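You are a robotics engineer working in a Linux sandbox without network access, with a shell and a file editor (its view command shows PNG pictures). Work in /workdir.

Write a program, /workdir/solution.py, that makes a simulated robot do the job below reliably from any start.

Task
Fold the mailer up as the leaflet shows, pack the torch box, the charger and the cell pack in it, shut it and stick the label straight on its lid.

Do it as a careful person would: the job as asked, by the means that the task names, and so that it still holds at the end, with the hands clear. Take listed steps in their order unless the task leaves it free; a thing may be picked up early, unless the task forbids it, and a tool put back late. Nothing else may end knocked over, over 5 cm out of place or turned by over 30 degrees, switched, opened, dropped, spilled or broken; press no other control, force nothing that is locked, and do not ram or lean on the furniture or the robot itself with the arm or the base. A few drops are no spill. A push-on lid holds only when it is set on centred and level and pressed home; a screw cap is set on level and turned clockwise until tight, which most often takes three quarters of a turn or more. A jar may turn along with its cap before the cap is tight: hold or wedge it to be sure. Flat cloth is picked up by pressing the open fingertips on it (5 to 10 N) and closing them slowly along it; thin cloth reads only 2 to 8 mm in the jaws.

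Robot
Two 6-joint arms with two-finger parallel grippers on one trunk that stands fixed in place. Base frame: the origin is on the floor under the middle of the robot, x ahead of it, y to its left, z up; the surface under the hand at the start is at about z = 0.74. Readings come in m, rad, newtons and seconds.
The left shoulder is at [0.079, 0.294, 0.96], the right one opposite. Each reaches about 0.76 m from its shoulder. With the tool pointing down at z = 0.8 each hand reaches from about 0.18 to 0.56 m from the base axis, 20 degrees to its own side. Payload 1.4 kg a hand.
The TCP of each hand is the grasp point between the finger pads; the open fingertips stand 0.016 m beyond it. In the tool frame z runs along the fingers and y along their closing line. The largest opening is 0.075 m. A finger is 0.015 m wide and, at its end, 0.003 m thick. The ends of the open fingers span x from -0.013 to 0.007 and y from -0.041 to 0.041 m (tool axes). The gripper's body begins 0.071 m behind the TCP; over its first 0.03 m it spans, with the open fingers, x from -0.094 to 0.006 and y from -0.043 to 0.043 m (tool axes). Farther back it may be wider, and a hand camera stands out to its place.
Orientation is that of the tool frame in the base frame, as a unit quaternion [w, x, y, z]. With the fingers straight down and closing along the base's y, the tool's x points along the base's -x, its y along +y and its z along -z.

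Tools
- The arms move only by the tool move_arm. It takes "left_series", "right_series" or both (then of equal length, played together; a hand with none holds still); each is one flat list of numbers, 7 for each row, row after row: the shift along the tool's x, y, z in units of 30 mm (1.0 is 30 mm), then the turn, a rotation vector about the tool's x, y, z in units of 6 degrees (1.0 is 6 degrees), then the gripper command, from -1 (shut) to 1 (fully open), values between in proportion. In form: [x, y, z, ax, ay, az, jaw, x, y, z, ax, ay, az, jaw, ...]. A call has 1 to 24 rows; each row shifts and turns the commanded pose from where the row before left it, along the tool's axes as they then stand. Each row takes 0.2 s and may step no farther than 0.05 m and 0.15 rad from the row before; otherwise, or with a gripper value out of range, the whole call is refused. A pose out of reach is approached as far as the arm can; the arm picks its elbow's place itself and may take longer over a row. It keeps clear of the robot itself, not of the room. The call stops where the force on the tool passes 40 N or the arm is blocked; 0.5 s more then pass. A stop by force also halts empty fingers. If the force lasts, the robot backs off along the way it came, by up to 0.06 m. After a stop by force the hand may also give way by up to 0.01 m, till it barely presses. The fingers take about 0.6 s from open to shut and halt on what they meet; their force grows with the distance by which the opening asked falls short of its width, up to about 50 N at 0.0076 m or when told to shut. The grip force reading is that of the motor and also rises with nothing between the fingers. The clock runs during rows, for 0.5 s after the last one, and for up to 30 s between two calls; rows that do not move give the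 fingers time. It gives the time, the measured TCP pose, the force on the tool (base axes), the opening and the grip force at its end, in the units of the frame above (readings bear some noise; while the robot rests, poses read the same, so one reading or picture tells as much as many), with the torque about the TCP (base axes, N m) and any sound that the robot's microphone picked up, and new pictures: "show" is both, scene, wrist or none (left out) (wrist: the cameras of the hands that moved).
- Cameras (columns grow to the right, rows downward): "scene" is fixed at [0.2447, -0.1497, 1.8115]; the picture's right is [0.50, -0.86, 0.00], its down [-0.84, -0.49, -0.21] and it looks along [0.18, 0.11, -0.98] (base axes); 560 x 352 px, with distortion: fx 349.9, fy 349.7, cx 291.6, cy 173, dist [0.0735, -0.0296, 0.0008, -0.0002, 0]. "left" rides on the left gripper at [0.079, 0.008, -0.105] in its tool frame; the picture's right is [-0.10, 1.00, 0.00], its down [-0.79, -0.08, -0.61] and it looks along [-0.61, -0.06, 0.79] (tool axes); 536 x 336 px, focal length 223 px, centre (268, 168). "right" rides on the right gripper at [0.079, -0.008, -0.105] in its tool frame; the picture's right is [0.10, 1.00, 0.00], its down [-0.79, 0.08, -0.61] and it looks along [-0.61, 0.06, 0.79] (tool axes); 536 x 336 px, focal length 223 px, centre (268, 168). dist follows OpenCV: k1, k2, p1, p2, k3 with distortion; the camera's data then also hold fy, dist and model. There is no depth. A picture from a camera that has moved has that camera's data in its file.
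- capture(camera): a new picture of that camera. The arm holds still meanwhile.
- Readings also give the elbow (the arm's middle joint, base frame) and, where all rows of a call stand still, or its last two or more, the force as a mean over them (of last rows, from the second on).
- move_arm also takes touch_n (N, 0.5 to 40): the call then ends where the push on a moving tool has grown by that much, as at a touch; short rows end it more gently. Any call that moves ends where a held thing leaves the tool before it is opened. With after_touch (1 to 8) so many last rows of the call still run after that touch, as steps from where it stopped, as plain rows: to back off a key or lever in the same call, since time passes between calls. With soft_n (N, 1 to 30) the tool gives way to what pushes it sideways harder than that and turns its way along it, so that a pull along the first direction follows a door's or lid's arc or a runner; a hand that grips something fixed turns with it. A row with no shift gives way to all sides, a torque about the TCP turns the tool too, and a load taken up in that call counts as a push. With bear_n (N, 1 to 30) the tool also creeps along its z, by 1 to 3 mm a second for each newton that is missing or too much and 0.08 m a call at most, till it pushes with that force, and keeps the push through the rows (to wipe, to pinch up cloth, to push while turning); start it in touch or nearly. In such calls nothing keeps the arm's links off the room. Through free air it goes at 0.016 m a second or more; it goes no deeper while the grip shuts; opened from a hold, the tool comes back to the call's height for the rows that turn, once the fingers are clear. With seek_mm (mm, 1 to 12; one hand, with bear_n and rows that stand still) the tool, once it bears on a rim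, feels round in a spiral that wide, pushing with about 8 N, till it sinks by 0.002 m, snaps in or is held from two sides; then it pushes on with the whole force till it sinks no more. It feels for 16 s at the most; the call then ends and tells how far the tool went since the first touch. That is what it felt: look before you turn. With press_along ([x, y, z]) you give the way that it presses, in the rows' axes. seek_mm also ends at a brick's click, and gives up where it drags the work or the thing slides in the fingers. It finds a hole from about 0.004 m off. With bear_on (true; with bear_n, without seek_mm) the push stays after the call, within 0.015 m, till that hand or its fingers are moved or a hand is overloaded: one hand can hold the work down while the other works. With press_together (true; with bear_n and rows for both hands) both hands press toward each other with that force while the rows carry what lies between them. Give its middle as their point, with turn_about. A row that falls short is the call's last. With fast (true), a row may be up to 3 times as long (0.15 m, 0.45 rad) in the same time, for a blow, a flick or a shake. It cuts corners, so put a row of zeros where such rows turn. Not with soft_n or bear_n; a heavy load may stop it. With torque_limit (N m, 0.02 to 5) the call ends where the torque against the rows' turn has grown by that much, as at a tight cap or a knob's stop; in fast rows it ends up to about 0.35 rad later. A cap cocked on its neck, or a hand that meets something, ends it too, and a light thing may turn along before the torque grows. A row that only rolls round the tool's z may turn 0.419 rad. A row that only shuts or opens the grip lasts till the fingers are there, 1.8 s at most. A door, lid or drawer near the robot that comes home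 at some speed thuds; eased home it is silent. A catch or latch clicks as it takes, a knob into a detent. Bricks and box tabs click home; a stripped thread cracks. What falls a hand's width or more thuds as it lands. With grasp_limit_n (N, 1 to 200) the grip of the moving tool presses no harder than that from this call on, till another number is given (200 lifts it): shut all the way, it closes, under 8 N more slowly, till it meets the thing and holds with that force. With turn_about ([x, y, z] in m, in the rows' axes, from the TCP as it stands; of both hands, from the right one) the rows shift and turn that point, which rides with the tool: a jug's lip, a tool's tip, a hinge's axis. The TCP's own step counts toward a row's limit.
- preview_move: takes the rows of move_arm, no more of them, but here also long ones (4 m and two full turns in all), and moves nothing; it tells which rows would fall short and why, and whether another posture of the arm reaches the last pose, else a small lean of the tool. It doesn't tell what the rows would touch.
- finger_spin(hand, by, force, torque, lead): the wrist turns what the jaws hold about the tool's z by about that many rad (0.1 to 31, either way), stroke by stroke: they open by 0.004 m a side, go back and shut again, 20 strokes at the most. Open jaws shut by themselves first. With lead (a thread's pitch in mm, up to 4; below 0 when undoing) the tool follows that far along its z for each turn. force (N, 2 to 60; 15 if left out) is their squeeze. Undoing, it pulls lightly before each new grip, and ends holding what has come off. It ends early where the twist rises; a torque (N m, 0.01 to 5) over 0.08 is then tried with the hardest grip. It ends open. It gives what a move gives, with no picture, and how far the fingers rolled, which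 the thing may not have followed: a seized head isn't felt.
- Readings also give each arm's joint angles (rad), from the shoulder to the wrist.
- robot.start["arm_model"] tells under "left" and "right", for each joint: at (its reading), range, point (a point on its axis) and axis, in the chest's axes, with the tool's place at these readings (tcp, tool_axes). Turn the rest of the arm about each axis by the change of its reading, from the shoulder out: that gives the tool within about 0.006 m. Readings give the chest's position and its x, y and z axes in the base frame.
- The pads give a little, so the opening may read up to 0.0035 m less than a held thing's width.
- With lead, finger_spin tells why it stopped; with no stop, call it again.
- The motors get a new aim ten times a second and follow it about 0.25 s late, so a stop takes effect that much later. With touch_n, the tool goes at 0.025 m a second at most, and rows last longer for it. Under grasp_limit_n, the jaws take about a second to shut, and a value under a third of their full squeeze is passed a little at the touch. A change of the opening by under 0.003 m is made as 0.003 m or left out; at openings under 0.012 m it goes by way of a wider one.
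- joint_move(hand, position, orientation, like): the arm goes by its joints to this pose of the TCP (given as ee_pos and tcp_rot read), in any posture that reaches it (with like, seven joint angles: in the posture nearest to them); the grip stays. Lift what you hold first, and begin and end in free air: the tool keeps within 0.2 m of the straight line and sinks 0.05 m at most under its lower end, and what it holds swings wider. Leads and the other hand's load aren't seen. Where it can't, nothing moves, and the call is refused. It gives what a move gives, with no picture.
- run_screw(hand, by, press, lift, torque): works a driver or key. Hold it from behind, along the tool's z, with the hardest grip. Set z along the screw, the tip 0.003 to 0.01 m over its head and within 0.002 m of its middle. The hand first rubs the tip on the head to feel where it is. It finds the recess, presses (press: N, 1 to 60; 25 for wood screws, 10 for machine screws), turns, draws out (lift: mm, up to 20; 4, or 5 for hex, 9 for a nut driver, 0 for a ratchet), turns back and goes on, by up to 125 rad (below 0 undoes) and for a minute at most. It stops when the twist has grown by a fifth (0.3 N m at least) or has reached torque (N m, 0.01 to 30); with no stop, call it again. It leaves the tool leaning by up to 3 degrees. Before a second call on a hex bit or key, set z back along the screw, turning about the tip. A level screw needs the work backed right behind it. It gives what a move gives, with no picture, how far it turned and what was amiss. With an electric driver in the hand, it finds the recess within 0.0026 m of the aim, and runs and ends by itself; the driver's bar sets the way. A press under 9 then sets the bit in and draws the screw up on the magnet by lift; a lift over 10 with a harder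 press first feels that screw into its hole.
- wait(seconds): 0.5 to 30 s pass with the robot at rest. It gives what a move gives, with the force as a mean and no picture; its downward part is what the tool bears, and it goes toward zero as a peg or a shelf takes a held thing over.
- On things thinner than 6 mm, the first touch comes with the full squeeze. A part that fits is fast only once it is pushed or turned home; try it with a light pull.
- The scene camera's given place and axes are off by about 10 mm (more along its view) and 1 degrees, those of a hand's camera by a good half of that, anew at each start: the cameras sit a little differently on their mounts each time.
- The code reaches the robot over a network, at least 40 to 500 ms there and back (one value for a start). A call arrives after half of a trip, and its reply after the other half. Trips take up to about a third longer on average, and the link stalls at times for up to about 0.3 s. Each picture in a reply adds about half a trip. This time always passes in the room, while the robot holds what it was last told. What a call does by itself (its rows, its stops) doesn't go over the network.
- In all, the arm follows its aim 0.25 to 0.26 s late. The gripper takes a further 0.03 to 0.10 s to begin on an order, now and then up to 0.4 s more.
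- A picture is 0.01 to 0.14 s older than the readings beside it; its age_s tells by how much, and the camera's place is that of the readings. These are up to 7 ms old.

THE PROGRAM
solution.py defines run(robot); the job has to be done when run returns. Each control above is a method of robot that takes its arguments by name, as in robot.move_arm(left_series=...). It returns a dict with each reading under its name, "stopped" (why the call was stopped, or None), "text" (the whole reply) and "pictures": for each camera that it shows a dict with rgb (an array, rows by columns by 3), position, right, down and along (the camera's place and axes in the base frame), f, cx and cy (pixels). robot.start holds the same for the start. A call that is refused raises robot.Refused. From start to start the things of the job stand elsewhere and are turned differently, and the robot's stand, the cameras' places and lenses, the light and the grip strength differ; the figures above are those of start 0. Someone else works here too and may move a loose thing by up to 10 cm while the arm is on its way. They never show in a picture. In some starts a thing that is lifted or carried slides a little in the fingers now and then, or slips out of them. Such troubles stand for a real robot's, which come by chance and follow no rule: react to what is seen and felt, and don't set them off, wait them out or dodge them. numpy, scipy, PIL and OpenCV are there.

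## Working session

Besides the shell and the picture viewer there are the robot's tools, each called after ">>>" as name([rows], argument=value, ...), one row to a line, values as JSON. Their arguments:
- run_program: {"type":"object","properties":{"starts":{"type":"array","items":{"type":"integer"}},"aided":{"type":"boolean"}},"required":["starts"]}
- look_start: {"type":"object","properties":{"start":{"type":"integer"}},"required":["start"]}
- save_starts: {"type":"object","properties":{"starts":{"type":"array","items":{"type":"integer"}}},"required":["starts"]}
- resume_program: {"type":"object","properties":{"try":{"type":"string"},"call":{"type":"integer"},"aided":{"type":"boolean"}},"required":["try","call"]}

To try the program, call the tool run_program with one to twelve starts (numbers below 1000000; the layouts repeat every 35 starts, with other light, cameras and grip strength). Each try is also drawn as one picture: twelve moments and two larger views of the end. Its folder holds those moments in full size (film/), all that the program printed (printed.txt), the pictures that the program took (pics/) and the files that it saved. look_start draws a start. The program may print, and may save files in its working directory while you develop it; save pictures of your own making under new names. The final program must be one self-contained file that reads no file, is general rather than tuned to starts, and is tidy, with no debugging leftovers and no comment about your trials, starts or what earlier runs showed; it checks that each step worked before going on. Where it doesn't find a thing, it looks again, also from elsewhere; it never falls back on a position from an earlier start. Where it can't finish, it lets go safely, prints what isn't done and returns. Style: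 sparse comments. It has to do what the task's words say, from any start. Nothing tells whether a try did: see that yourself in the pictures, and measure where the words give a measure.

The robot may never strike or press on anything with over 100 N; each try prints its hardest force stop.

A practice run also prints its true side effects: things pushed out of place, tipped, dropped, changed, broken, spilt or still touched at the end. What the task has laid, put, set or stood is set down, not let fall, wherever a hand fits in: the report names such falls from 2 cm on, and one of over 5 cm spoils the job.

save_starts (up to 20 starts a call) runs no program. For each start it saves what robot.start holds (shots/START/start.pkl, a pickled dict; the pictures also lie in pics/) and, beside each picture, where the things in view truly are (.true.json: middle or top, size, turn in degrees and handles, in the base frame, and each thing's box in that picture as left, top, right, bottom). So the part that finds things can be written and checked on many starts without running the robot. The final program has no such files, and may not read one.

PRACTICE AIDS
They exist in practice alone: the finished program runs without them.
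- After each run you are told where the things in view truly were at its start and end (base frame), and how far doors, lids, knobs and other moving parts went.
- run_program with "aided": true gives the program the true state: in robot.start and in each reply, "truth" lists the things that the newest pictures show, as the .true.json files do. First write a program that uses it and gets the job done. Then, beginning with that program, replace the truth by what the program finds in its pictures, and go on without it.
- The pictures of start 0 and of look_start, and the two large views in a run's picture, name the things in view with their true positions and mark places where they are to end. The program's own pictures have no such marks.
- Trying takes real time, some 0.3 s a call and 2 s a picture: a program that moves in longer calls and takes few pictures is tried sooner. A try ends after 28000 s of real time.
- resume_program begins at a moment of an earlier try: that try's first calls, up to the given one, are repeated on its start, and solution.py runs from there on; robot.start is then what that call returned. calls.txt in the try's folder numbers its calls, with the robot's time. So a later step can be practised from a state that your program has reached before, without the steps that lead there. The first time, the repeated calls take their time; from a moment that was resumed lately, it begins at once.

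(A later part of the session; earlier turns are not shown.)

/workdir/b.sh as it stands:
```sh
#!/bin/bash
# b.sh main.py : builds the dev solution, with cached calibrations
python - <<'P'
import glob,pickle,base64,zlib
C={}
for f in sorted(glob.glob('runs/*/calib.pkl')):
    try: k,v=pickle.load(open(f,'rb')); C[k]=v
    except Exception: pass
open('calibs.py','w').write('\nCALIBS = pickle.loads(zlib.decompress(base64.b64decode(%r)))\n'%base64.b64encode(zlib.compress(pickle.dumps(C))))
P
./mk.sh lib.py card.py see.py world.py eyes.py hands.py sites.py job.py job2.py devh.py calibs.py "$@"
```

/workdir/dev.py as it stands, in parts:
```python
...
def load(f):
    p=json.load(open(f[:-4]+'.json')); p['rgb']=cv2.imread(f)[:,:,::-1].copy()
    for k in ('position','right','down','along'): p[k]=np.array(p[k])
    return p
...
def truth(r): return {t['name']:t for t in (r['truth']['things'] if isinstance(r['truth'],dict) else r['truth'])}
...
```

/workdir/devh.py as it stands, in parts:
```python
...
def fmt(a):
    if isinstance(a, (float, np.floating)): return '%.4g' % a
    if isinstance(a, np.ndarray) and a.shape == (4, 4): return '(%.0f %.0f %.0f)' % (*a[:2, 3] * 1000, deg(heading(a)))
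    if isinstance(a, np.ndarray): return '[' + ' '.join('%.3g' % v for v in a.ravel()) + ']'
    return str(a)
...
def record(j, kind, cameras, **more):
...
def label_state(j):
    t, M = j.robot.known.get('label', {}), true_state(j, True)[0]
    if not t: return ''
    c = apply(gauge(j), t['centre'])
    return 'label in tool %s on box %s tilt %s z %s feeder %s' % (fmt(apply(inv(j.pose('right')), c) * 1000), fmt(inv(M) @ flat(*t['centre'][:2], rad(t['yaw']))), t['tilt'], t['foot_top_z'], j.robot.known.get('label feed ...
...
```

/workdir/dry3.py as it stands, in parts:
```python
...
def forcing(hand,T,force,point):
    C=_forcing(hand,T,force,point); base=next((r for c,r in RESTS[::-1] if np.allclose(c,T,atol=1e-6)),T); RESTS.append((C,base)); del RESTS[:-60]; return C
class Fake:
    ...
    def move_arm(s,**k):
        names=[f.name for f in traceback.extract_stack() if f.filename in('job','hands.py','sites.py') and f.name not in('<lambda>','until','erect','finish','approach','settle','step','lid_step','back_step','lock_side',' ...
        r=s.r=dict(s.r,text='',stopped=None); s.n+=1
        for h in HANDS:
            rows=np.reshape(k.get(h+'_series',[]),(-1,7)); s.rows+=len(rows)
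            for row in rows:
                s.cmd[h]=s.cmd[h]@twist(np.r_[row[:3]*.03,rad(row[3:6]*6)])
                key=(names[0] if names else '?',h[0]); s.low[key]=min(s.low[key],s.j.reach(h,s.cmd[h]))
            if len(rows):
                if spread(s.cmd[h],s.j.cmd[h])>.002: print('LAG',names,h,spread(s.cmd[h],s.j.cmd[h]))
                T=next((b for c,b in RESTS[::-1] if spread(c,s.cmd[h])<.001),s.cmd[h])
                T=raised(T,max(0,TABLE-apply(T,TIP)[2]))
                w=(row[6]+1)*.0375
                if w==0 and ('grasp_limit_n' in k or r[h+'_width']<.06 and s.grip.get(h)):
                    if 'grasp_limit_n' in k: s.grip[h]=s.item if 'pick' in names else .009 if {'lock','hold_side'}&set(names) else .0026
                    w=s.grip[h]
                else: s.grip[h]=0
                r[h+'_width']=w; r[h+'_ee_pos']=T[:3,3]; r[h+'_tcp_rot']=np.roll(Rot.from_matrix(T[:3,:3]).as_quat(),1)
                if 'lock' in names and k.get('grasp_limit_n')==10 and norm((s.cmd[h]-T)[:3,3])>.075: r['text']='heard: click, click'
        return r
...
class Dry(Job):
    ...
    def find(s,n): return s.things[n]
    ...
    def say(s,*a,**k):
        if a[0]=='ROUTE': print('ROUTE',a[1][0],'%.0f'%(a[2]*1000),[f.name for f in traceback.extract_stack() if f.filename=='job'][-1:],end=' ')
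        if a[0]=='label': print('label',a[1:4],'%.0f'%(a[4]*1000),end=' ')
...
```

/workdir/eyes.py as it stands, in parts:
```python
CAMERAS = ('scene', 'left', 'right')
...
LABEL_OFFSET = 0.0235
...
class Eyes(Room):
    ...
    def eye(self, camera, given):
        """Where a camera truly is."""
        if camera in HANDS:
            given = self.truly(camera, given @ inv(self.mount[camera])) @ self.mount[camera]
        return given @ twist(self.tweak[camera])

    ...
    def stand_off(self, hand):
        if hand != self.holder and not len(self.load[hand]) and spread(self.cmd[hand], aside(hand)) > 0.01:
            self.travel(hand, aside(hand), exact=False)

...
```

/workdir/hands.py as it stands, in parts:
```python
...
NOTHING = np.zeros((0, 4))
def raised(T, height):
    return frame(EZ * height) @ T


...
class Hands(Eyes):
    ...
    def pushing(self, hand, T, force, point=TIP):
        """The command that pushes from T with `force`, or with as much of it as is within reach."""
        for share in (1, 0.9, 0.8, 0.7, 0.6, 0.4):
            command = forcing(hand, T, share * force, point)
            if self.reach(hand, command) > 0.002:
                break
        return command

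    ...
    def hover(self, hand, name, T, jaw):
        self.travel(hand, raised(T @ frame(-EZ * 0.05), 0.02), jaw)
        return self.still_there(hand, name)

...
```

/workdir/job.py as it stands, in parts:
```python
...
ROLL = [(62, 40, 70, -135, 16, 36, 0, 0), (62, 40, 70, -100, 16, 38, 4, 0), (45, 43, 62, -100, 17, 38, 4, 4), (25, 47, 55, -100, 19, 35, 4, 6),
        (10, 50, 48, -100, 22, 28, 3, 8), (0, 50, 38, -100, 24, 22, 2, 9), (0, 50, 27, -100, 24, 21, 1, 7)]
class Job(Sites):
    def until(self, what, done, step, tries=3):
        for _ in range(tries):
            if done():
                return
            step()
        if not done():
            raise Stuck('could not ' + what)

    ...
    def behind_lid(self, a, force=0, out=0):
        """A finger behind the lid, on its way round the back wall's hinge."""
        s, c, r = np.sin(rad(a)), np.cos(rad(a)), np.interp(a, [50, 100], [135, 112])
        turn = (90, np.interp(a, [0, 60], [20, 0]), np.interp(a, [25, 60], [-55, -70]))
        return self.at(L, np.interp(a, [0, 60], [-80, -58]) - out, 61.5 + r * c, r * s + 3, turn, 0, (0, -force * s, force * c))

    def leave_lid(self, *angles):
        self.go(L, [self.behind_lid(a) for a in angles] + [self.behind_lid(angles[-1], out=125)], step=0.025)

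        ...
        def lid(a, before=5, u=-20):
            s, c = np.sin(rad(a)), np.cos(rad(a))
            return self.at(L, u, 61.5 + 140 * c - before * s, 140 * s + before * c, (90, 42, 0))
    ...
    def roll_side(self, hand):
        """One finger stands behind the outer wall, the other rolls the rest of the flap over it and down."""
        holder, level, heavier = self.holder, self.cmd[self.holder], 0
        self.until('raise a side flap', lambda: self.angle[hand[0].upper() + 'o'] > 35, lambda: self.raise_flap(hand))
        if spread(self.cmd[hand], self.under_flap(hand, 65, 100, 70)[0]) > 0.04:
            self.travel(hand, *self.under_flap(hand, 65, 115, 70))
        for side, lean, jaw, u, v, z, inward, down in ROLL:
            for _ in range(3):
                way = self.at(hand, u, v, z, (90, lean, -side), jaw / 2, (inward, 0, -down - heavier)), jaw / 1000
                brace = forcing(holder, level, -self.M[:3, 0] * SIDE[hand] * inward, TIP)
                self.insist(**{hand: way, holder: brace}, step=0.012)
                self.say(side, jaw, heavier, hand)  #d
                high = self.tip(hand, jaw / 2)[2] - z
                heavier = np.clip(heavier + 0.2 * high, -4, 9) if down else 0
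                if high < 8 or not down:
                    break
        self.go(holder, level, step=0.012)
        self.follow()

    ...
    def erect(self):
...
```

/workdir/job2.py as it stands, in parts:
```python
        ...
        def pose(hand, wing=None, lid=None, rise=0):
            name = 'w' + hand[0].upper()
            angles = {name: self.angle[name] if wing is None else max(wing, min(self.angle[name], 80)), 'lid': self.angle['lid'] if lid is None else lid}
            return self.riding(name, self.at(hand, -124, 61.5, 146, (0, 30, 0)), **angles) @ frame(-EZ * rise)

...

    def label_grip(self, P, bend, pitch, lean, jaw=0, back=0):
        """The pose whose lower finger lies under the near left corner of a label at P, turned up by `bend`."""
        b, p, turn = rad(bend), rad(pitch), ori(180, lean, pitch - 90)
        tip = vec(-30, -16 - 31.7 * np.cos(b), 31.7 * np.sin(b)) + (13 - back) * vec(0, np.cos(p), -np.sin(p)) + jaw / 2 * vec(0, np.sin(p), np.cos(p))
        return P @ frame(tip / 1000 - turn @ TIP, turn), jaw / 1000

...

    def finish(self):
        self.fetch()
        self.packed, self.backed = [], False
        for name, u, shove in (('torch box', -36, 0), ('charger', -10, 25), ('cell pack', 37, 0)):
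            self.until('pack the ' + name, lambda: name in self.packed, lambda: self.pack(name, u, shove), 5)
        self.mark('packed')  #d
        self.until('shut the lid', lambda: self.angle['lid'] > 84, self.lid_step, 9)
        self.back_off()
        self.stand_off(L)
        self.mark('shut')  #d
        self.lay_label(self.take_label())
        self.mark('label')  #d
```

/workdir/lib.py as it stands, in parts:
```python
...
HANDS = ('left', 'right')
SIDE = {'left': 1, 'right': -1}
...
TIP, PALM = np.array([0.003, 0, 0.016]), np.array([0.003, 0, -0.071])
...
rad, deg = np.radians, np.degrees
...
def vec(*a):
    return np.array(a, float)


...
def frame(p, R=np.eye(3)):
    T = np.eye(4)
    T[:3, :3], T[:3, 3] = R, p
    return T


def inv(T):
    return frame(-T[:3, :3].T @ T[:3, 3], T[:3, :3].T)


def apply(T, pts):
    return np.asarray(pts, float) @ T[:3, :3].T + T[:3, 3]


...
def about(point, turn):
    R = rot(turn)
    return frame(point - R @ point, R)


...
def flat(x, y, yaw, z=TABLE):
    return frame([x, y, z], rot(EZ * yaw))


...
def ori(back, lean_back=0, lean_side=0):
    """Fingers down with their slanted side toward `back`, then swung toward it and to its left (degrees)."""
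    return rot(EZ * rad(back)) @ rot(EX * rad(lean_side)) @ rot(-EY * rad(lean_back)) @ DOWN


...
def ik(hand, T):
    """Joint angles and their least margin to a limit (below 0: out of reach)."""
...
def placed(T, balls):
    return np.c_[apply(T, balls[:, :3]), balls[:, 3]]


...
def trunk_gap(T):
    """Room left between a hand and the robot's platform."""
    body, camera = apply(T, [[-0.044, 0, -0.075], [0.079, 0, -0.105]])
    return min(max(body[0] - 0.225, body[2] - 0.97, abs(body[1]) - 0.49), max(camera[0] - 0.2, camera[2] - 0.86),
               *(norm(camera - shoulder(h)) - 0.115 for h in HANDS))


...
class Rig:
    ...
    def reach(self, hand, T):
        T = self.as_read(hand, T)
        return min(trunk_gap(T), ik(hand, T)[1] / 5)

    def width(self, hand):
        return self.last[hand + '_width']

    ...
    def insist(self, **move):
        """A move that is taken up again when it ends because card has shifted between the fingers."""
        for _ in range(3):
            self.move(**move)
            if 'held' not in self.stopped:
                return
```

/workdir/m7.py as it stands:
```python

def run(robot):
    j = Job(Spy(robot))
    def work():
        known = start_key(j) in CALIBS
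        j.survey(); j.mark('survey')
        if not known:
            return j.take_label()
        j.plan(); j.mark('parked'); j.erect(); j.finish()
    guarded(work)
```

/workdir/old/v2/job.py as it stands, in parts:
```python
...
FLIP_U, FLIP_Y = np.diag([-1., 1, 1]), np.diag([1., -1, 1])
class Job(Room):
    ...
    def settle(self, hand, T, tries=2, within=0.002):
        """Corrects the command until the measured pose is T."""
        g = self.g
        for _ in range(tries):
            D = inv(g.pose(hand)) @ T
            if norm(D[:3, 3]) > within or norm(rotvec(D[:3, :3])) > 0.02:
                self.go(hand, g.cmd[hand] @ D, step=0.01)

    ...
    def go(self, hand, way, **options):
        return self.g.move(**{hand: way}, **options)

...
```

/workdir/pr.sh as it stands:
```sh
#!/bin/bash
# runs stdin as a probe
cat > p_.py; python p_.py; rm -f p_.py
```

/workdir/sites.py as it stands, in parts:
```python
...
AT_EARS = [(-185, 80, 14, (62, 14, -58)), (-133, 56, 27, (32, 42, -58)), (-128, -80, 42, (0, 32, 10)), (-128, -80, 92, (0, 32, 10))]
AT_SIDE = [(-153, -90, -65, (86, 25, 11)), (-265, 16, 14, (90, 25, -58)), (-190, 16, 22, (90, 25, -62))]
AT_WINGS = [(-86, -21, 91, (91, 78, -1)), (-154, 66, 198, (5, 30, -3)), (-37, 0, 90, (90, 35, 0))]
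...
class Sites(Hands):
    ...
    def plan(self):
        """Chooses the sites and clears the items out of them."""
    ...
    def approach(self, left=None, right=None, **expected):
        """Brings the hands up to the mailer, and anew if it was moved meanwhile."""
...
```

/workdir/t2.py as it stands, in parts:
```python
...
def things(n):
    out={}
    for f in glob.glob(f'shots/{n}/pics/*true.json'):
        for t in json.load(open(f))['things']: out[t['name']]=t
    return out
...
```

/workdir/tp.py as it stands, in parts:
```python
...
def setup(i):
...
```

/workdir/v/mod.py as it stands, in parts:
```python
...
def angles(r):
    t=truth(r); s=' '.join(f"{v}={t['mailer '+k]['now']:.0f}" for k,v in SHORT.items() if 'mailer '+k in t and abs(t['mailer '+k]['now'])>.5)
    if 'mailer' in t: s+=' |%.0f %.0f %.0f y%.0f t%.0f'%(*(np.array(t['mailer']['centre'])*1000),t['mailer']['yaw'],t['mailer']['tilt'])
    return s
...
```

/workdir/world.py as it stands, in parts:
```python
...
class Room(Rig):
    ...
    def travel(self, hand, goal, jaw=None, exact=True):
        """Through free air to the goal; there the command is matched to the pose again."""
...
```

```bash
cd /workdir && (python dry3.py $(seq 0 17) > v/d1.txt 2>&1 & python dry3.py $(seq 18 34) > v/d2.txt 2>&1; wait); cat v/d1.txt v/d2.txt | cut -c1-260
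```

```text
0 label (35, -10, 88) 31 {'fold_back.l': -1} calls 251 rows 2332 cpu 20
1 label (35, 0, 88) 39 {'fold_back.l': -1} calls 251 rows 2301 cpu 21
2 label (35, 10, 88) 40 {'fold_back.l': -58, 'fold_front.l': -52, 'roll_side.r': -12, 'lock.r': -12, 'fetch.r': 1} calls 265 rows 2485 cpu 19
3 label (35, 10, 88) 40 {'fold_back.l': -43, 'fold_front.l': -35, 'roll_side.r': -12, 'lock.r': -12, 'fetch.r': 1} calls 255 rows 2356 cpu 19
4 label (35, 10, 88) 40 {'fold_back.l': -23, 'fold_front.l': -15, 'roll_side.r': -12, 'pack.l': 2} calls 272 rows 2654 cpu 22
5 label (35, 10, 88) 40 {'fold_back.l': -1, 'roll_side.r': -12} calls 252 rows 2363 cpu 21
6 label (35, -10, 88) -24 {'fold_back.l': -1, 'take_label.r': -31, 'lay_label.r': -4} calls 285 rows 2745 cpu 24
7 label (35, 10, 72) 31 {'fold_back.l': -1} calls 226 rows 2091 cpu 17
8 label (72, -10, 88) 27 {'fold_back.l': -1, 'pack.r': -1} calls 246 rows 2240 cpu 19
9 label (35, 10, 88) 40 {'fold_back.l': -51, 'fold_front.l': -45, 'roll_side.r': -12, 'lock.r': -2, 'fetch.r': 1, 'lay_label.r': 1} calls 255 rows 2365 cpu 19
10 label (35, 0, 88) 38 {'fold_back.l': -1} calls 252 rows 2317 cpu 20
11 label (72, -10, 88) 25 {'fold_back.l': -33, 'fold_front.l': -28} calls 272 rows 2555 cpu 20
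12 label (35, -10, 88) 3 {'fold_back.l': -1, 'take_label.r': 0} calls 250 rows 2256 cpu 19
13 label (35, 10, 72) 34 {'fold_back.l': -1} calls 244 rows 2245 cpu 18
14 label (35, 10, 88) 40 {'fold_back.l': -1, 'pack.l': 1} calls 243 rows 2267 cpu 19
15 label (35, 10, 88) 40 {'fold_back.l': -1} calls 252 rows 2356 cpu 18
16 label (35, 10, 88) 40 {'fold_back.l': -1, 'pack.l': 1} calls 262 rows 2422 cpu 20
17 label (35, 10, 88) 40 {'fold_back.l': -1} calls 242 rows 2251 cpu 20
18 label (35, 20, 72) 33 {'fold_back.l': -1} calls 246 rows 2234 cpu 17
19 label (35, -10, 80) 35 {'fold_back.l': -1, 'pack.l': 3, 'pack.r': 3} calls 250 rows 2294 cpu 19
20 ROUTE r 3 ['pack'] label (35, 10, 72) 34 {'fold_back.l': -1} calls 247 rows 2250 cpu 18
21 label (35, -10, 88) 1 {'fold_back.l': -1, 'take_label.r': -3} calls 256 rows 2378 cpu 20
22 label (35, 10, 80) 36 {'fold_back.l': -1} calls 239 rows 2185 cpu 20
23 label (35, 30, 88) 38 {'fold_back.l': -1, 'pack.l': 3} calls 261 rows 2403 cpu 23
24 label (35, 0, 88) 39 {'fold_back.l': -1} calls 248 rows 2248 cpu 19
25 label (35, 10, 88) 40 {'fold_back.l': -1} calls 251 rows 2299 cpu 19
26 label (35, 10, 88) 40 {'fold_back.l': -1} calls 254 rows 2347 cpu 21
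27 label (35, 10, 72) 34 {} calls 236 rows 2193 cpu 17
28 label (35, 10, 88) 40 {'fold_back.r': 3, 'roll_side.r': -12, 'lock.r': 1} calls 253 rows 2347 cpu 21
29 label (35, 0, 88) 39 {'plan.r': -4, 'fold_back.l': -26, 'fold_front.l': -19, 'roll_side.r': -12, 'lock.r': 2} calls 273 rows 2595 cpu 21
30 label (35, 30, 80) 35 {'fold_back.l': -3, 'fold_front.l': 2, 'fold_wings.r': -1, 'back_off.r': 2, 'lay_label.r': -14} calls 261 rows 2309 cpu 19
31 label (72, 0, 88) 35 {'fold_back.r': 2, 'fold_back.l': -78, 'fold_front.l': -70, 'fold_ear.r': 3, 'roll_side.r': -12, 'lock.r': 1, 'pack.r': 1} calls 264 rows 2464 cpu 23
32 label (35, 0, 88) 39 {'lay_label.r': -1} calls 273 rows 2646 cpu 22
33 label (35, 10, 72) 34 {'fold_back.l': -1} calls 267 rows 2522 cpu 22
34 label (35, 20, 88) 39 {'fold_back.l': 1} calls 262 rows 2379 cpu 18
```

```bash
cd /workdir && ./pr.sh <<'E'
exec(open('dry3.py').read().split("if __name__=='__main__':\n  for i in map(int,sys.argv[1:]):\n    k=setup")[0])
old=Fake.move_arm
def mv(s,**k):
    r=old(s,**k)
    for h in HANDS:
        if h+'_series' in k and s.j.reach(h,s.cmd[h])<0:
            q,m=ik(h,s.cmd[h]); print(' ',[ (f.name,f.lineno) for f in traceback.extract_stack() if f.filename=='job'][-2:],h,'trunk %.0f ik %.0f'%(trunk_gap(s.cmd[h])*1000,m*200),q.round(2),s.cmd[h][:3,3].round(3))
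    return r
Fake.move_arm=mv
for i in (2,6,30,21):
    k=setup(i); j=Dry(Fake(k.robot.start)); j.robot.j=j
    for a in 'foot things M angle wall level bare'.split(): setattr(j,a,getattr(k,a))
    print(i,fmt(j.things['feeder']))
    for h in HANDS: j.stand_off(h)
    j.plan(); print({a:fmt(b) for a,b in j.sites.items()}); j.erect(); j.finish(); print()
E
```

```text
2 (477 -199 -117)
{'flat': '(374 139 -86)', 'left ears': '(361 123 -82)', 'right ears': '(361 220 -90)', 'left side': '(401 108 -105)', 'right side': '(453 292 -75)', 'packing': '(417 46 -88)'}
  [('fold_back', 100), ('leave_lid', 86)] left trunk 222 ik -58 [ 0.41  1.52  0.24  1.83 -1.06  0.54] [0.516 0.353 0.846]
  [('step', 328), ('roll_side', 291)] right trunk 146 ik -12 [ 0.98  1.59  0.24  0.66 -0.49  0.52] [0.471 0.211 0.746]
  [('step', 328), ('roll_side', 291)] right trunk 151 ik -12 [ 0.97  1.58  0.24  0.65 -0.5   0.51] [0.477 0.205 0.75 ]
  [('step', 329), ('lock', 319)] right trunk 163 ik -12 [ 0.96  1.42  0.24  0.74 -0.52  0.5 ] [0.49  0.203 0.843]
label (35, 10, 88) 40 
6 (552 -371 -57)
{'flat': '(380 50 -90)', 'left ears': '(389 28 -89)', 'right ears': '(385 88 -89)', 'left side': '(450 50 -90)', 'right side': '(445 99 -92)', 'packing': '(410 20 -90)'}
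  [('fold_back', 100), ('leave_lid', 86)] left trunk 251 ik -1 [ 0.2   1.44  0.37  1.54 -1.1   0.28] [0.539 0.253 0.846]
label (35, -10, 88) -24   [('until', 16), ('<lambda>', 544)] right trunk 142 ik -24 [-0.39  0.14  2.63 -0.45  0.6  -2.18] [ 0.443 -0.389  0.874]
  [('finish', 611), ('take_label', 545)] right trunk 160 ik -20 [-0.36  0.34  2.59 -0.62  0.58 -2.16] [ 0.461 -0.387  0.843]
  [('finish', 611), ('take_label', 549)] right trunk 181 ik -9 [-0.29  0.46  2.54 -0.71  0.53 -2.1 ] [ 0.482 -0.374  0.826]
  [('finish', 611), ('take_label', 551)] right trunk 185 ik -7 [-0.28  0.35  2.52 -0.58  0.52 -2.09] [ 0.486 -0.371  0.852]
  [('finish', 611), ('take_label', 552)] right trunk 175 ik -12 [-0.31  0.4   2.55 -0.67  0.54 -2.12] [ 0.476 -0.378  0.834]
  [('finish', 611), ('take_label', 557)] right trunk 206 ik -31 [-0.17  0.3   2.22  0.08  0.19 -2.21] [ 0.49  -0.379  0.854]
  [('finish', 611), ('take_label', 557)] right trunk 210 ik -31 [-0.18  0.28  2.22  0.06  0.17 -2.21] [ 0.496 -0.385  0.863]
  [('finish', 611), ('take_label', 557)] right trunk 223 ik -30 [-0.1   0.36  2.02  0.37  0.04 -2.21] [ 0.497 -0.374  0.858]
  [('finish', 611), ('take_label', 557)] right trunk 228 ik -30 [-0.1   0.35  2.01  0.35  0.02 -2.21] [ 0.504 -0.379  0.869]
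  [('finish', 611), ('take_label', 557)] right trunk 234 ik -26 [-0.06  0.44  1.86  0.56 -0.06 -2.19] [ 0.502 -0.37   0.86 ]
  [('finish', 611), ('take_label', 557)] right trunk 240 ik -26 [-0.06  0.42  1.85  0.54 -0.08 -2.19] [ 0.509 -0.375  0.872]
  [('finish', 611), ('take_label', 557)] right trunk 246 ik -21 [-0.02  0.53  1.7   0.75 -0.14 -2.17] [ 0.506 -0.367  0.861]
  [('finish', 611), ('take_label', 557)] right trunk 252 ik -21 [-0.02  0.51  1.69  0.73 -0.16 -2.17] [ 0.514 -0.37   0.873]
  [('finish', 611), ('take_label', 562)] right trunk 240 ik -21 [-0.01  0.46  1.54  1.01 -0.13 -2.17] [ 0.498 -0.363  0.919]

30 (610 -106 -101)
{'flat': '(374 116 -84)', 'left ears': '(382 29 -90)', 'right ears': '(381 12 -96)', 'left side': '(446 49 -91)', 'right side': '(446 81 -91)', 'packing': '(386 92 -81)'}
  [('fold_back', 100), ('leave_lid', 86)] left trunk 214 ik -3 [ 0.39  1.32  0.62  1.55 -1.08  0.44] [0.511 0.335 0.846]
  [('lid_step', 520), ('fold_wings', 415)] right trunk 261 ik -1 [ 0.43  0.95  0.55  1.54  0.52 -1.25] [ 0.482 -0.054  0.953]
label (35, 30, 80) 35   [('finish', 611), ('lay_label', 592)] right trunk -14 ik 106 [ 1.31  0.54  2.43 -1.   -0.56 -1.16] [0.291 0.082 0.865]

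21 (578 -374 -63)
{'flat': '(380 50 -90)', 'left ears': '(389 28 -89)', 'right ears': '(388 81 -88)', 'left side': '(450 50 -90)', 'right side': '(448 89 -91)', 'packing': '(410 20 -90)'}
  [('fold_back', 100), ('leave_lid', 86)] left trunk 251 ik -1 [ 0.2   1.44  0.37  1.54 -1.1   0.28] [0.539 0.253 0.846]
label (35, -10, 88) 1   [('finish', 611), ('take_label', 557)] right trunk 235 ik -3 [-0.12  0.37  2.11  0.09  0.11 -2.07] [ 0.516 -0.375  0.854]
  [('finish', 611), ('take_label', 557)] right trunk 239 ik -3 [-0.12  0.36  2.11  0.07  0.09 -2.07] [ 0.521 -0.381  0.864]
  [('finish', 611), ('take_label', 557)] right trunk 253 ik -3 [-0.06  0.46  1.87  0.42 -0.02 -2.07] [ 0.524 -0.37   0.859]
  [('finish', 611), ('take_label', 557)] right trunk 258 ik -3 [-0.07  0.44  1.86  0.4  -0.04 -2.07] [ 0.53  -0.376  0.87 ]
  [('finish', 611), ('take_label', 557)] right trunk 266 ik -1 [-0.03  0.54  1.69  0.63 -0.09 -2.06] [ 0.528 -0.367  0.86 ]
  [('finish', 611), ('take_label', 557)] right trunk 270 ik -1 [-0.03  0.53  1.68  0.62 -0.11 -2.06] [ 0.535 -0.372  0.873]
```

```bash
cd /workdir && python - <<'P'
def sub(f,a,b,n=1):
    s=open(f).read(); assert a in s,(f,a); open(f,'w').write(s.replace(a,b) if n==0 else s.replace(a,b,n))
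def swap(s,first,last,new):
    a=s.index(first); b=s.index(last,a+1) if last else len(s); return s[:a]+new+s[b:]
s=open('job2.py').read()
s=swap(s,"    def label_grip","    def finish",'''    def label_grip(self, P, style, bend, pitch, jaw=0, back=0):
        """The pose whose lower finger lies under a near corner of a label at P, turned up by `bend`."""
        corner, lean = style
        b, p, turn = rad(bend), rad(pitch), ori(90 - 90 * corner, lean, corner * (90 - pitch))
        tip = vec(30 * corner, -16 - 31.7 * np.cos(b), 31.7 * np.sin(b)) + (13 - back) * vec(0, np.cos(p), -np.sin(p))
        return P @ frame((tip + jaw / 2 * vec(0, np.sin(p), np.cos(p))) / 1000 - turn @ TIP, turn), jaw / 1000

    def label_place(self, style):
        return self.M @ frame([0.015 if style[0] < 0 else 0, 0.002, 0.0645])

    def laying(self, style, slope, rise=0, back=0):
        """The held label slopes down to its far edge, which lies on the lid."""
        P = self.label_place(style)
        tilt = about(apply(P, [0, 0.0475, 0]), -P[:3, 0] * rad(slope))
        return raised(tilt @ self.label_grip(P, style, 22 - slope, 22 - slope, 0, back)[0], rise / 1000)

    def take_label(self):
        """Takes the label's free edge between the fingers and peels it up off the feeder."""
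        label = lambda: self.things['feeder'] @ frame([0, -LABEL_OFFSET, 0.075])

        def ease(style, pitch, top):
            way = [(-14, pitch, 45, 70), (-14, pitch, 45), (pitch, pitch, 0), (top, top, 0), (top, top, 0, 50)]
            poses = [self.label_grip(label(), style, *a)[0] for a in way] + [self.laying(style, *a) for a in ((22, 40), (2, 6, 30))]
            return min(0.03, *(self.reach(R, T) for T in poses)) - 1e-4 * (abs(style[1] - 10) + abs(pitch - 35) + 4 * (88 - top) + 10 * style[0])
        self.find('feeder')
        styles = [(corner, lean) for corner in (-1, 1) for lean in range(-10, 35, 10)]
        style, pitch, top = max(((s, p, t) for s in styles for p in (25, 35, 45, 55, 65, 72) for t in (88, 80, 72)), key=lambda o: ease(*o))
        self.say('label', style, pitch, top, ease(style, pitch, top))  #d
        at = lambda *a: self.label_grip(label(), style, *a)
        jaw = min(18 + 13 * np.tan(rad(pitch)) + 12 / np.cos(rad(pitch)), 75)
        self.until('get at the label', lambda: self.hover(R, 'feeder', at(-14, pitch, jaw)[0], jaw / 1000), lambda: None)
        self.go(R, at(-14, pitch, jaw, 30), step=0.015)
        self.settle(R, at(-14, pitch, jaw, 30)[0])
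        off = self.cmd[R] @ inv(at(-14, pitch, jaw, 30)[0])
        shifted = lambda *way: [(off @ T, w) for T, w in (at(*a) for a in way)]
        self.go(R, shifted((-14, pitch, jaw)), step=0.01, rest=1)
        self.say('under', apply(inv(label()) @ self.pose(R), TIP) * 1000, apply(inv(label()) @ at(-14, pitch, jaw)[0], TIP) * 1000, self.label_state())  #d
        self.go(R, shifted(*[(b, pitch, jaw) for b in np.linspace(0, pitch, 4)]), step=0.005, rest=1)
        self.go(R, shifted(*[(pitch, pitch, w) for w in np.linspace(jaw, 0, 7)]), step=0.005, rest=3, grasp_limit_n=40)
        self.record('label', CAMERAS)  #d
        self.say('gripped', self.width(R), self.label_state())  #d
        for p, force in [(p, f) for p in (60, 72, 80, 88) for f in (3, 6) if pitch <= p <= top]:
            way = label()[:3, :3] @ vec(0, -np.cos(rad(p)), np.sin(rad(p)))
            self.go(R, forcing(R, off @ at(p, p)[0], way * force, TIP), step=0.008, rest=2)
            gone = (apply(self.pose(R), TIP) - apply(at(p, p)[0], TIP)) @ way
            self.say('peel', p, force, gone, self.robot.truth.get('label', {}).get('tilt'))  #d
            if gone > 0.01:
                break
        self.go(R, raised(self.pose(R), 0.07), step=0.008)
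        self.record('label', CAMERAS)  #d
        self.say(self.label_state())  #d
        return style

    def lay_label(self, style):
        """Lays the label on from its far edge, pins it with the other hand, lets go and presses it down all over."""
        def press(u, v, z, force=0):
            u, v, _ = apply(inv(self.M) @ self.label_place(style), [u / 1000, v / 1000, 0]) * 1000
            return self.at(L, u, v, z, (90, 5, -28), 0, (0, 0, -force))
        sheet = vec(*[[u, v, 0, 0.008] for u in (-0.045, 0, 0.045) for v in (-0.045, 0, 0.045)])
        self.load[R] = placed(inv(self.label_grip(np.eye(4), style, 0, 0)[0]), sheet)
        self.approach(left=lambda: (self.at(L, -120, -40, 200, (0, 30, 0)), 0), right=lambda: (self.laying(style, 22, 40), 0))
        self.settle(R, self.laying(style, 22, 40))
        off = self.cmd[R] @ inv(self.laying(style, 22, 40))
        self.go(R, off @ self.laying(style, 22, 15), step=0.01)
        self.record('label', CAMERAS)  #d
        self.say(self.label_state())  #d
        self.go(R, [off @ self.laying(style, a) for a in (22, 15, 8, 2)], step=0.004, rest=2)
        self.say(self.label_state())  #d
        self.load[R] = NOTHING
        self.travel(L, press(-25, 28, 100))
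        self.go(L, [press(-25, 28, 75), press(-25, 28, 64), press(-25, 28, 64, 10)], step=0.008, rest=2)
        self.go(R, (off @ self.laying(style, 2, 6), 0.014), rest=3)
        self.go(R, [off @ self.laying(style, 2, *a) for a in ((3, 28), (45, 30))], step=0.006)
        self.go(L, [press(-25, 28, 64), press(-25, 28, 80)], step=0.01)
        self.stand_off(R)
        self.say(self.label_state())  #d
        for u, v in ((0, 32), (32, 32), (32, 0), (0, 0), (-32, 0), (-32, -32), (0, -32), (32, -32)):
            self.go(L, [press(u, v, 80), press(u, v, 64), press(u, v, 64, 10), press(u, v, 64, 10), press(u, v, 64), press(u, v, 80)], step=0.012)
        self.stand_off(L)
        self.record('label', CAMERAS)  #d
        self.say(self.label_state())  #d

''')
open('job2.py','w').write(s)
sub('job.py',"""        self.go(L, [self.behind_lid(a) for a in angles] + [self.behind_lid(angles[-1], out=125)], step=0.025)""",
"""        exits = [T for T in (self.behind_lid(angles[-1], out=out) for out in (125, 100, 70, 40)) if self.reach(L, T) > 0.004]
        self.go(L, [self.behind_lid(a) for a in angles] + exits[:1], step=0.025)""")
sub('job.py',"brace = forcing(holder, level, -self.M[:3, 0] * SIDE[hand] * inward, TIP)","brace = self.pushing(holder, level, -self.M[:3, 0] * SIDE[hand] * inward)")
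sub('sites.py',"(-190, 16, 22, (90, 25, -62))]","(-190, 16, 22, (90, 25, -62)),\n           (-75, 24, -8, (90, 46, 0)), (-95, 24, 90, (90, 50, 0))]")
P
./pr.sh <<'E'
exec(open('dev.py').read())
print(np.allclose(ori(0,20,55), FLIP_U@ori(180,20,-55)@FLIP_Y) if (FLIP_U:=np.diag([-1.,1,1])) is not None and (FLIP_Y:=np.diag([1.,-1,1])) is not None else 0)
E
(python dry3.py 2 3 4 6 8 9 11 12 > v/d1.txt 2>&1 & python dry3.py 21 28 29 30 31 32 5 1 > v/d2.txt 2>&1; wait); cat v/d1.txt v/d2.txt | cut -c1-260
```

```text
True
2 ROUTE l 3 ['tip_over'] label ((-1, 10), 35, 88) 31 {} calls 264 rows 2470 cpu 23
3 label ((-1, 10), 35, 88) 31 {} calls 264 rows 2421 cpu 22
4 label ((-1, 10), 35, 88) 31 {'pack.l': 2} calls 271 rows 2639 cpu 21
6 label ((1, -10), 35, 72) -4 {'take_label.r': -26, 'lay_label.r': -10} calls 281 rows 2709 cpu 22
8 label ((-1, -10), 72, 88) 11 ROUTE r 3 ['lay_label'] {'pack.r': -1} calls 246 rows 2231 cpu 21
9 label ((-1, 0), 35, 88) 27 {} calls 255 rows 2352 cpu 25
11 label ((-1, -10), 72, 88) 20 ROUTE r 3 ['lay_label'] {} calls 272 rows 2551 cpu 25
12 label ((-1, -10), 35, 88) 4 ROUTE r 3 ['lay_label'] {'take_label.r': 0} calls 250 rows 2250 cpu 22
21 label ((-1, -10), 25, 88) 1 ROUTE r 3 ['lay_label'] {'take_label.r': -3} calls 257 rows 2375 cpu 23
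28 label ((-1, 10), 35, 88) 31 {'fold_back.r': 3} calls 253 rows 2333 cpu 16
29 label ((-1, 0), 35, 88) 30 {'plan.r': -4} calls 275 rows 2585 cpu 19
30 label ((1, -10), 35, 88) 13 {'fold_wings.r': -1, 'back_off.r': 2} calls 261 rows 2307 cpu 18
31 ROUTE l 12 ['tip_over'] label ((-1, 0), 72, 88) 26 {'fold_back.r': 2, 'fold_ear.r': 3, 'pack.r': 1} calls 265 rows 2456 cpu 27
32 label ((-1, 0), 35, 88) 20 {} calls 272 rows 2641 cpu 24
5 label ((-1, 10), 35, 88) 31 {} calls 252 rows 2332 cpu 22
1 label ((-1, 0), 45, 88) 29 {} calls 251 rows 2289 cpu 20
```

```bash
cd /workdir && ./pr.sh <<'E'
exec(open('dry3.py').read().split("if __name__=='__main__':\n  for i in map(int,sys.argv[1:]):\n    k=setup")[0])
for i in (6,21,12,8):
    k=setup(i); j=Dry(Fake(k.robot.start)); j.things=k.things
    P=j.things['feeder']@frame([0,-LABEL_OFFSET,.075]); print(i,fmt(P))
    for c in (-1,1):
        for lean in (-40,-30,-20,-10,0,10,20,30,40):
            s=(c,lean); o=[]
            for pitch in (25,35,55,72):
                way = [(-14, pitch, 45, 70), (-14, pitch, 45), (pitch, pitch, 0), (80, 80, 0), (80, 80, 0, 50)]
                o.append(min(j.reach(R,j.label_grip(P,s,*a)[0]) for a in way)*1000)
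            l=[]
            if i==6:
              for M in (flat(.41,.02,-np.pi/2),flat(.43,.02,-np.pi/2),flat(.43,-.03,-np.pi/2),flat(.43,.02,rad(-100)),flat(.43,.02,rad(-80))):
                j.M=M; l.append(min(j.reach(R,j.laying(s,*a)) for a in ((22,40),(2,6,30)))*1000)
            print('  ',s,np.round(o),np.round(l) if l else '')
E
```

```text
6 (532 -384 -57)
   (-1, -40) [-13.  -6.  -6.  -7.] [-121. -111.  -98. -146.  -49.]
   (-1, -30) [-10. -10. -10. -13.] [ -56.  -49.   38. -100.   40.]
   (-1, -20) [-18. -18. -24. -23.] [ 23.  41.  41. -41.  47.]
   (-1, -10) [-29. -37. -44. -37.] [28. 48. 48. 44. 58.]
   (-1, 0) [-69. -77. -70. -54.] [39. 59. 59. 51. 53.]
   (-1, 10) [-144. -131. -101.  -75.] [35. 55. 55. 61. 50.]
   (-1, 20) [-199. -194. -137.  -99.] [32. 52. 52. 59. 49.]
   (-1, 30) [-191. -212. -175. -125.] [31. 51. 44. 55. 47.]
   (-1, 40) [-126. -166. -212. -152.] [33. 38.  6. 54. 19.]
   (1, -40) [-132. -126. -126. -126.] [-36. -20. -39. -24.   4.]
   (1, -30) [-94. -94. -94. -94.] [-18.  -5. -34.  11.   2.]
   (1, -20) [-59. -59. -59. -59.] [ 17.  24. -13.   2.  11.]
   (1, -10) [-32. -32. -32. -32.] [  7.  16.  28. -33.  34.]
   (1, 0) [17. 17. 17. 17.] [-31. -16.   3. -93.  32.]
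   (1, 10) [56. 56. 56. 56.] [ -96.  -73.  -44. -184.    3.]
   (1, 20) [96. 96. 96. 96.] [-195. -164. -126. -195.  -48.]
   (1, 30) [104. 136. 136. 136.] [-180. -207. -196. -112. -140.]
   (1, 40) [ 64. 112. 159. 174.] [ -97. -113. -139.  -96. -216.]
21 (557 -385 -63)
   (-1, -40) [15. 21. 21. 20.] 
   (-1, -30) [16. 16. 16. 14.] 
   (-1, -20) [8. 8. 5. 4.] 
   (-1, -10) [ -3.  -3. -12.  -8.] 
   (-1, 0) [-16. -30. -34. -24.] 
   (-1, 10) [-65. -71. -61. -44.] 
   (-1, 20) [-143. -128.  -95.  -67.] 
   (-1, 30) [-194. -195. -134.  -94.] 
   (-1, 40) [-173. -216. -177. -124.] 
   (1, -40) [-132. -132. -132. -132.] 
   (1, -30) [-101. -101. -101. -101.] 
   (1, -20) [-68. -68. -68. -68.] 
   (1, -10) [-33. -33. -33. -33.] 
   (1, 0) [3. 3. 3. 3.] 
   (1, 10) [39. 39. 39. 39.] 
   (1, 20) [74. 74. 74. 74.] 
   (1, 30) [ 99. 109. 109. 109.] 
   (1, 40) [ 68. 116. 142. 142.] 
12 (567 -434 -69)
   (-1, -40) [21. 21. 21. 21.] 
   (-1, -30) [17. 17. 17. 16.] 
   (-1, -20) [10. 10.  9.  7.] 
   (-1, -10) [-0. -0. -7. -5.] 
   (-1, 0) [-13. -21. -28. -20.] 
   (-1, 10) [-49. -59. -54. -39.] 
   (-1, 20) [-120. -112.  -87.  -62.] 
   (-1, 30) [-216. -179. -125.  -88.] 
   (-1, 40) [-190. -210. -168. -119.] 
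   (1, -40) [-152. -152. -152. -152.] 
   (1, -30) [-121. -121. -121. -121.] 
   (1, -20) [-87. -87. -87. -87.] 
   (1, -10) [-53. -53. -53. -53.] 
   (1, 0) [-18. -18. -18. -18.] 
   (1, 10) [18. 18. 18. 18.] 
   (1, 20) [52. 52. 52. 52.] 
   (1, 30) [86. 86. 86. 86.] 
   (1, 40) [ 78. 119. 119. 119.] 
8 (318 -386 -84)
   (-1, -40) [-44. -32.  -3.  25.] 
   (-1, -30) [-137.  -44.  -11.   21.] 
   (-1, -20) [-518.  -68.  -18.   18.] 
   (-1, -10) [-455. -320.  -24.   16.] 
   (-1, 0) [-423.  -73.  -28.   14.] 
   (-1, 10) [-148. -199.  -35.   12.] 
   (-1, 20) [-166. -164. -100.  -31.] 
   (-1, 30) [-180. -206. -157.  -75.] 
   (-1, 40) [-105. -173. -205. -118.] 
   (1, -40) [22. 32. 29. 32.] 
   (1, -30) [23. 25. 21. 45.] 
   (1, -20) [11. 11. 11. 40.] 
   (1, -10) [-5. -6. -1. 35.] 
   (1, 0) [-15. -15. -12.  30.] 
   (1, 10) [-25. -27. -17.  27.] 
   (1, 20) [-42. -44. -20.  24.] 
   (1, 30) [-236.  -53.  -19.   21.] 
   (1, 40) [-545. -258.  -21.   20.] 
```

```bash
cd /workdir
./b.sh m7.py
```

```text
built
```

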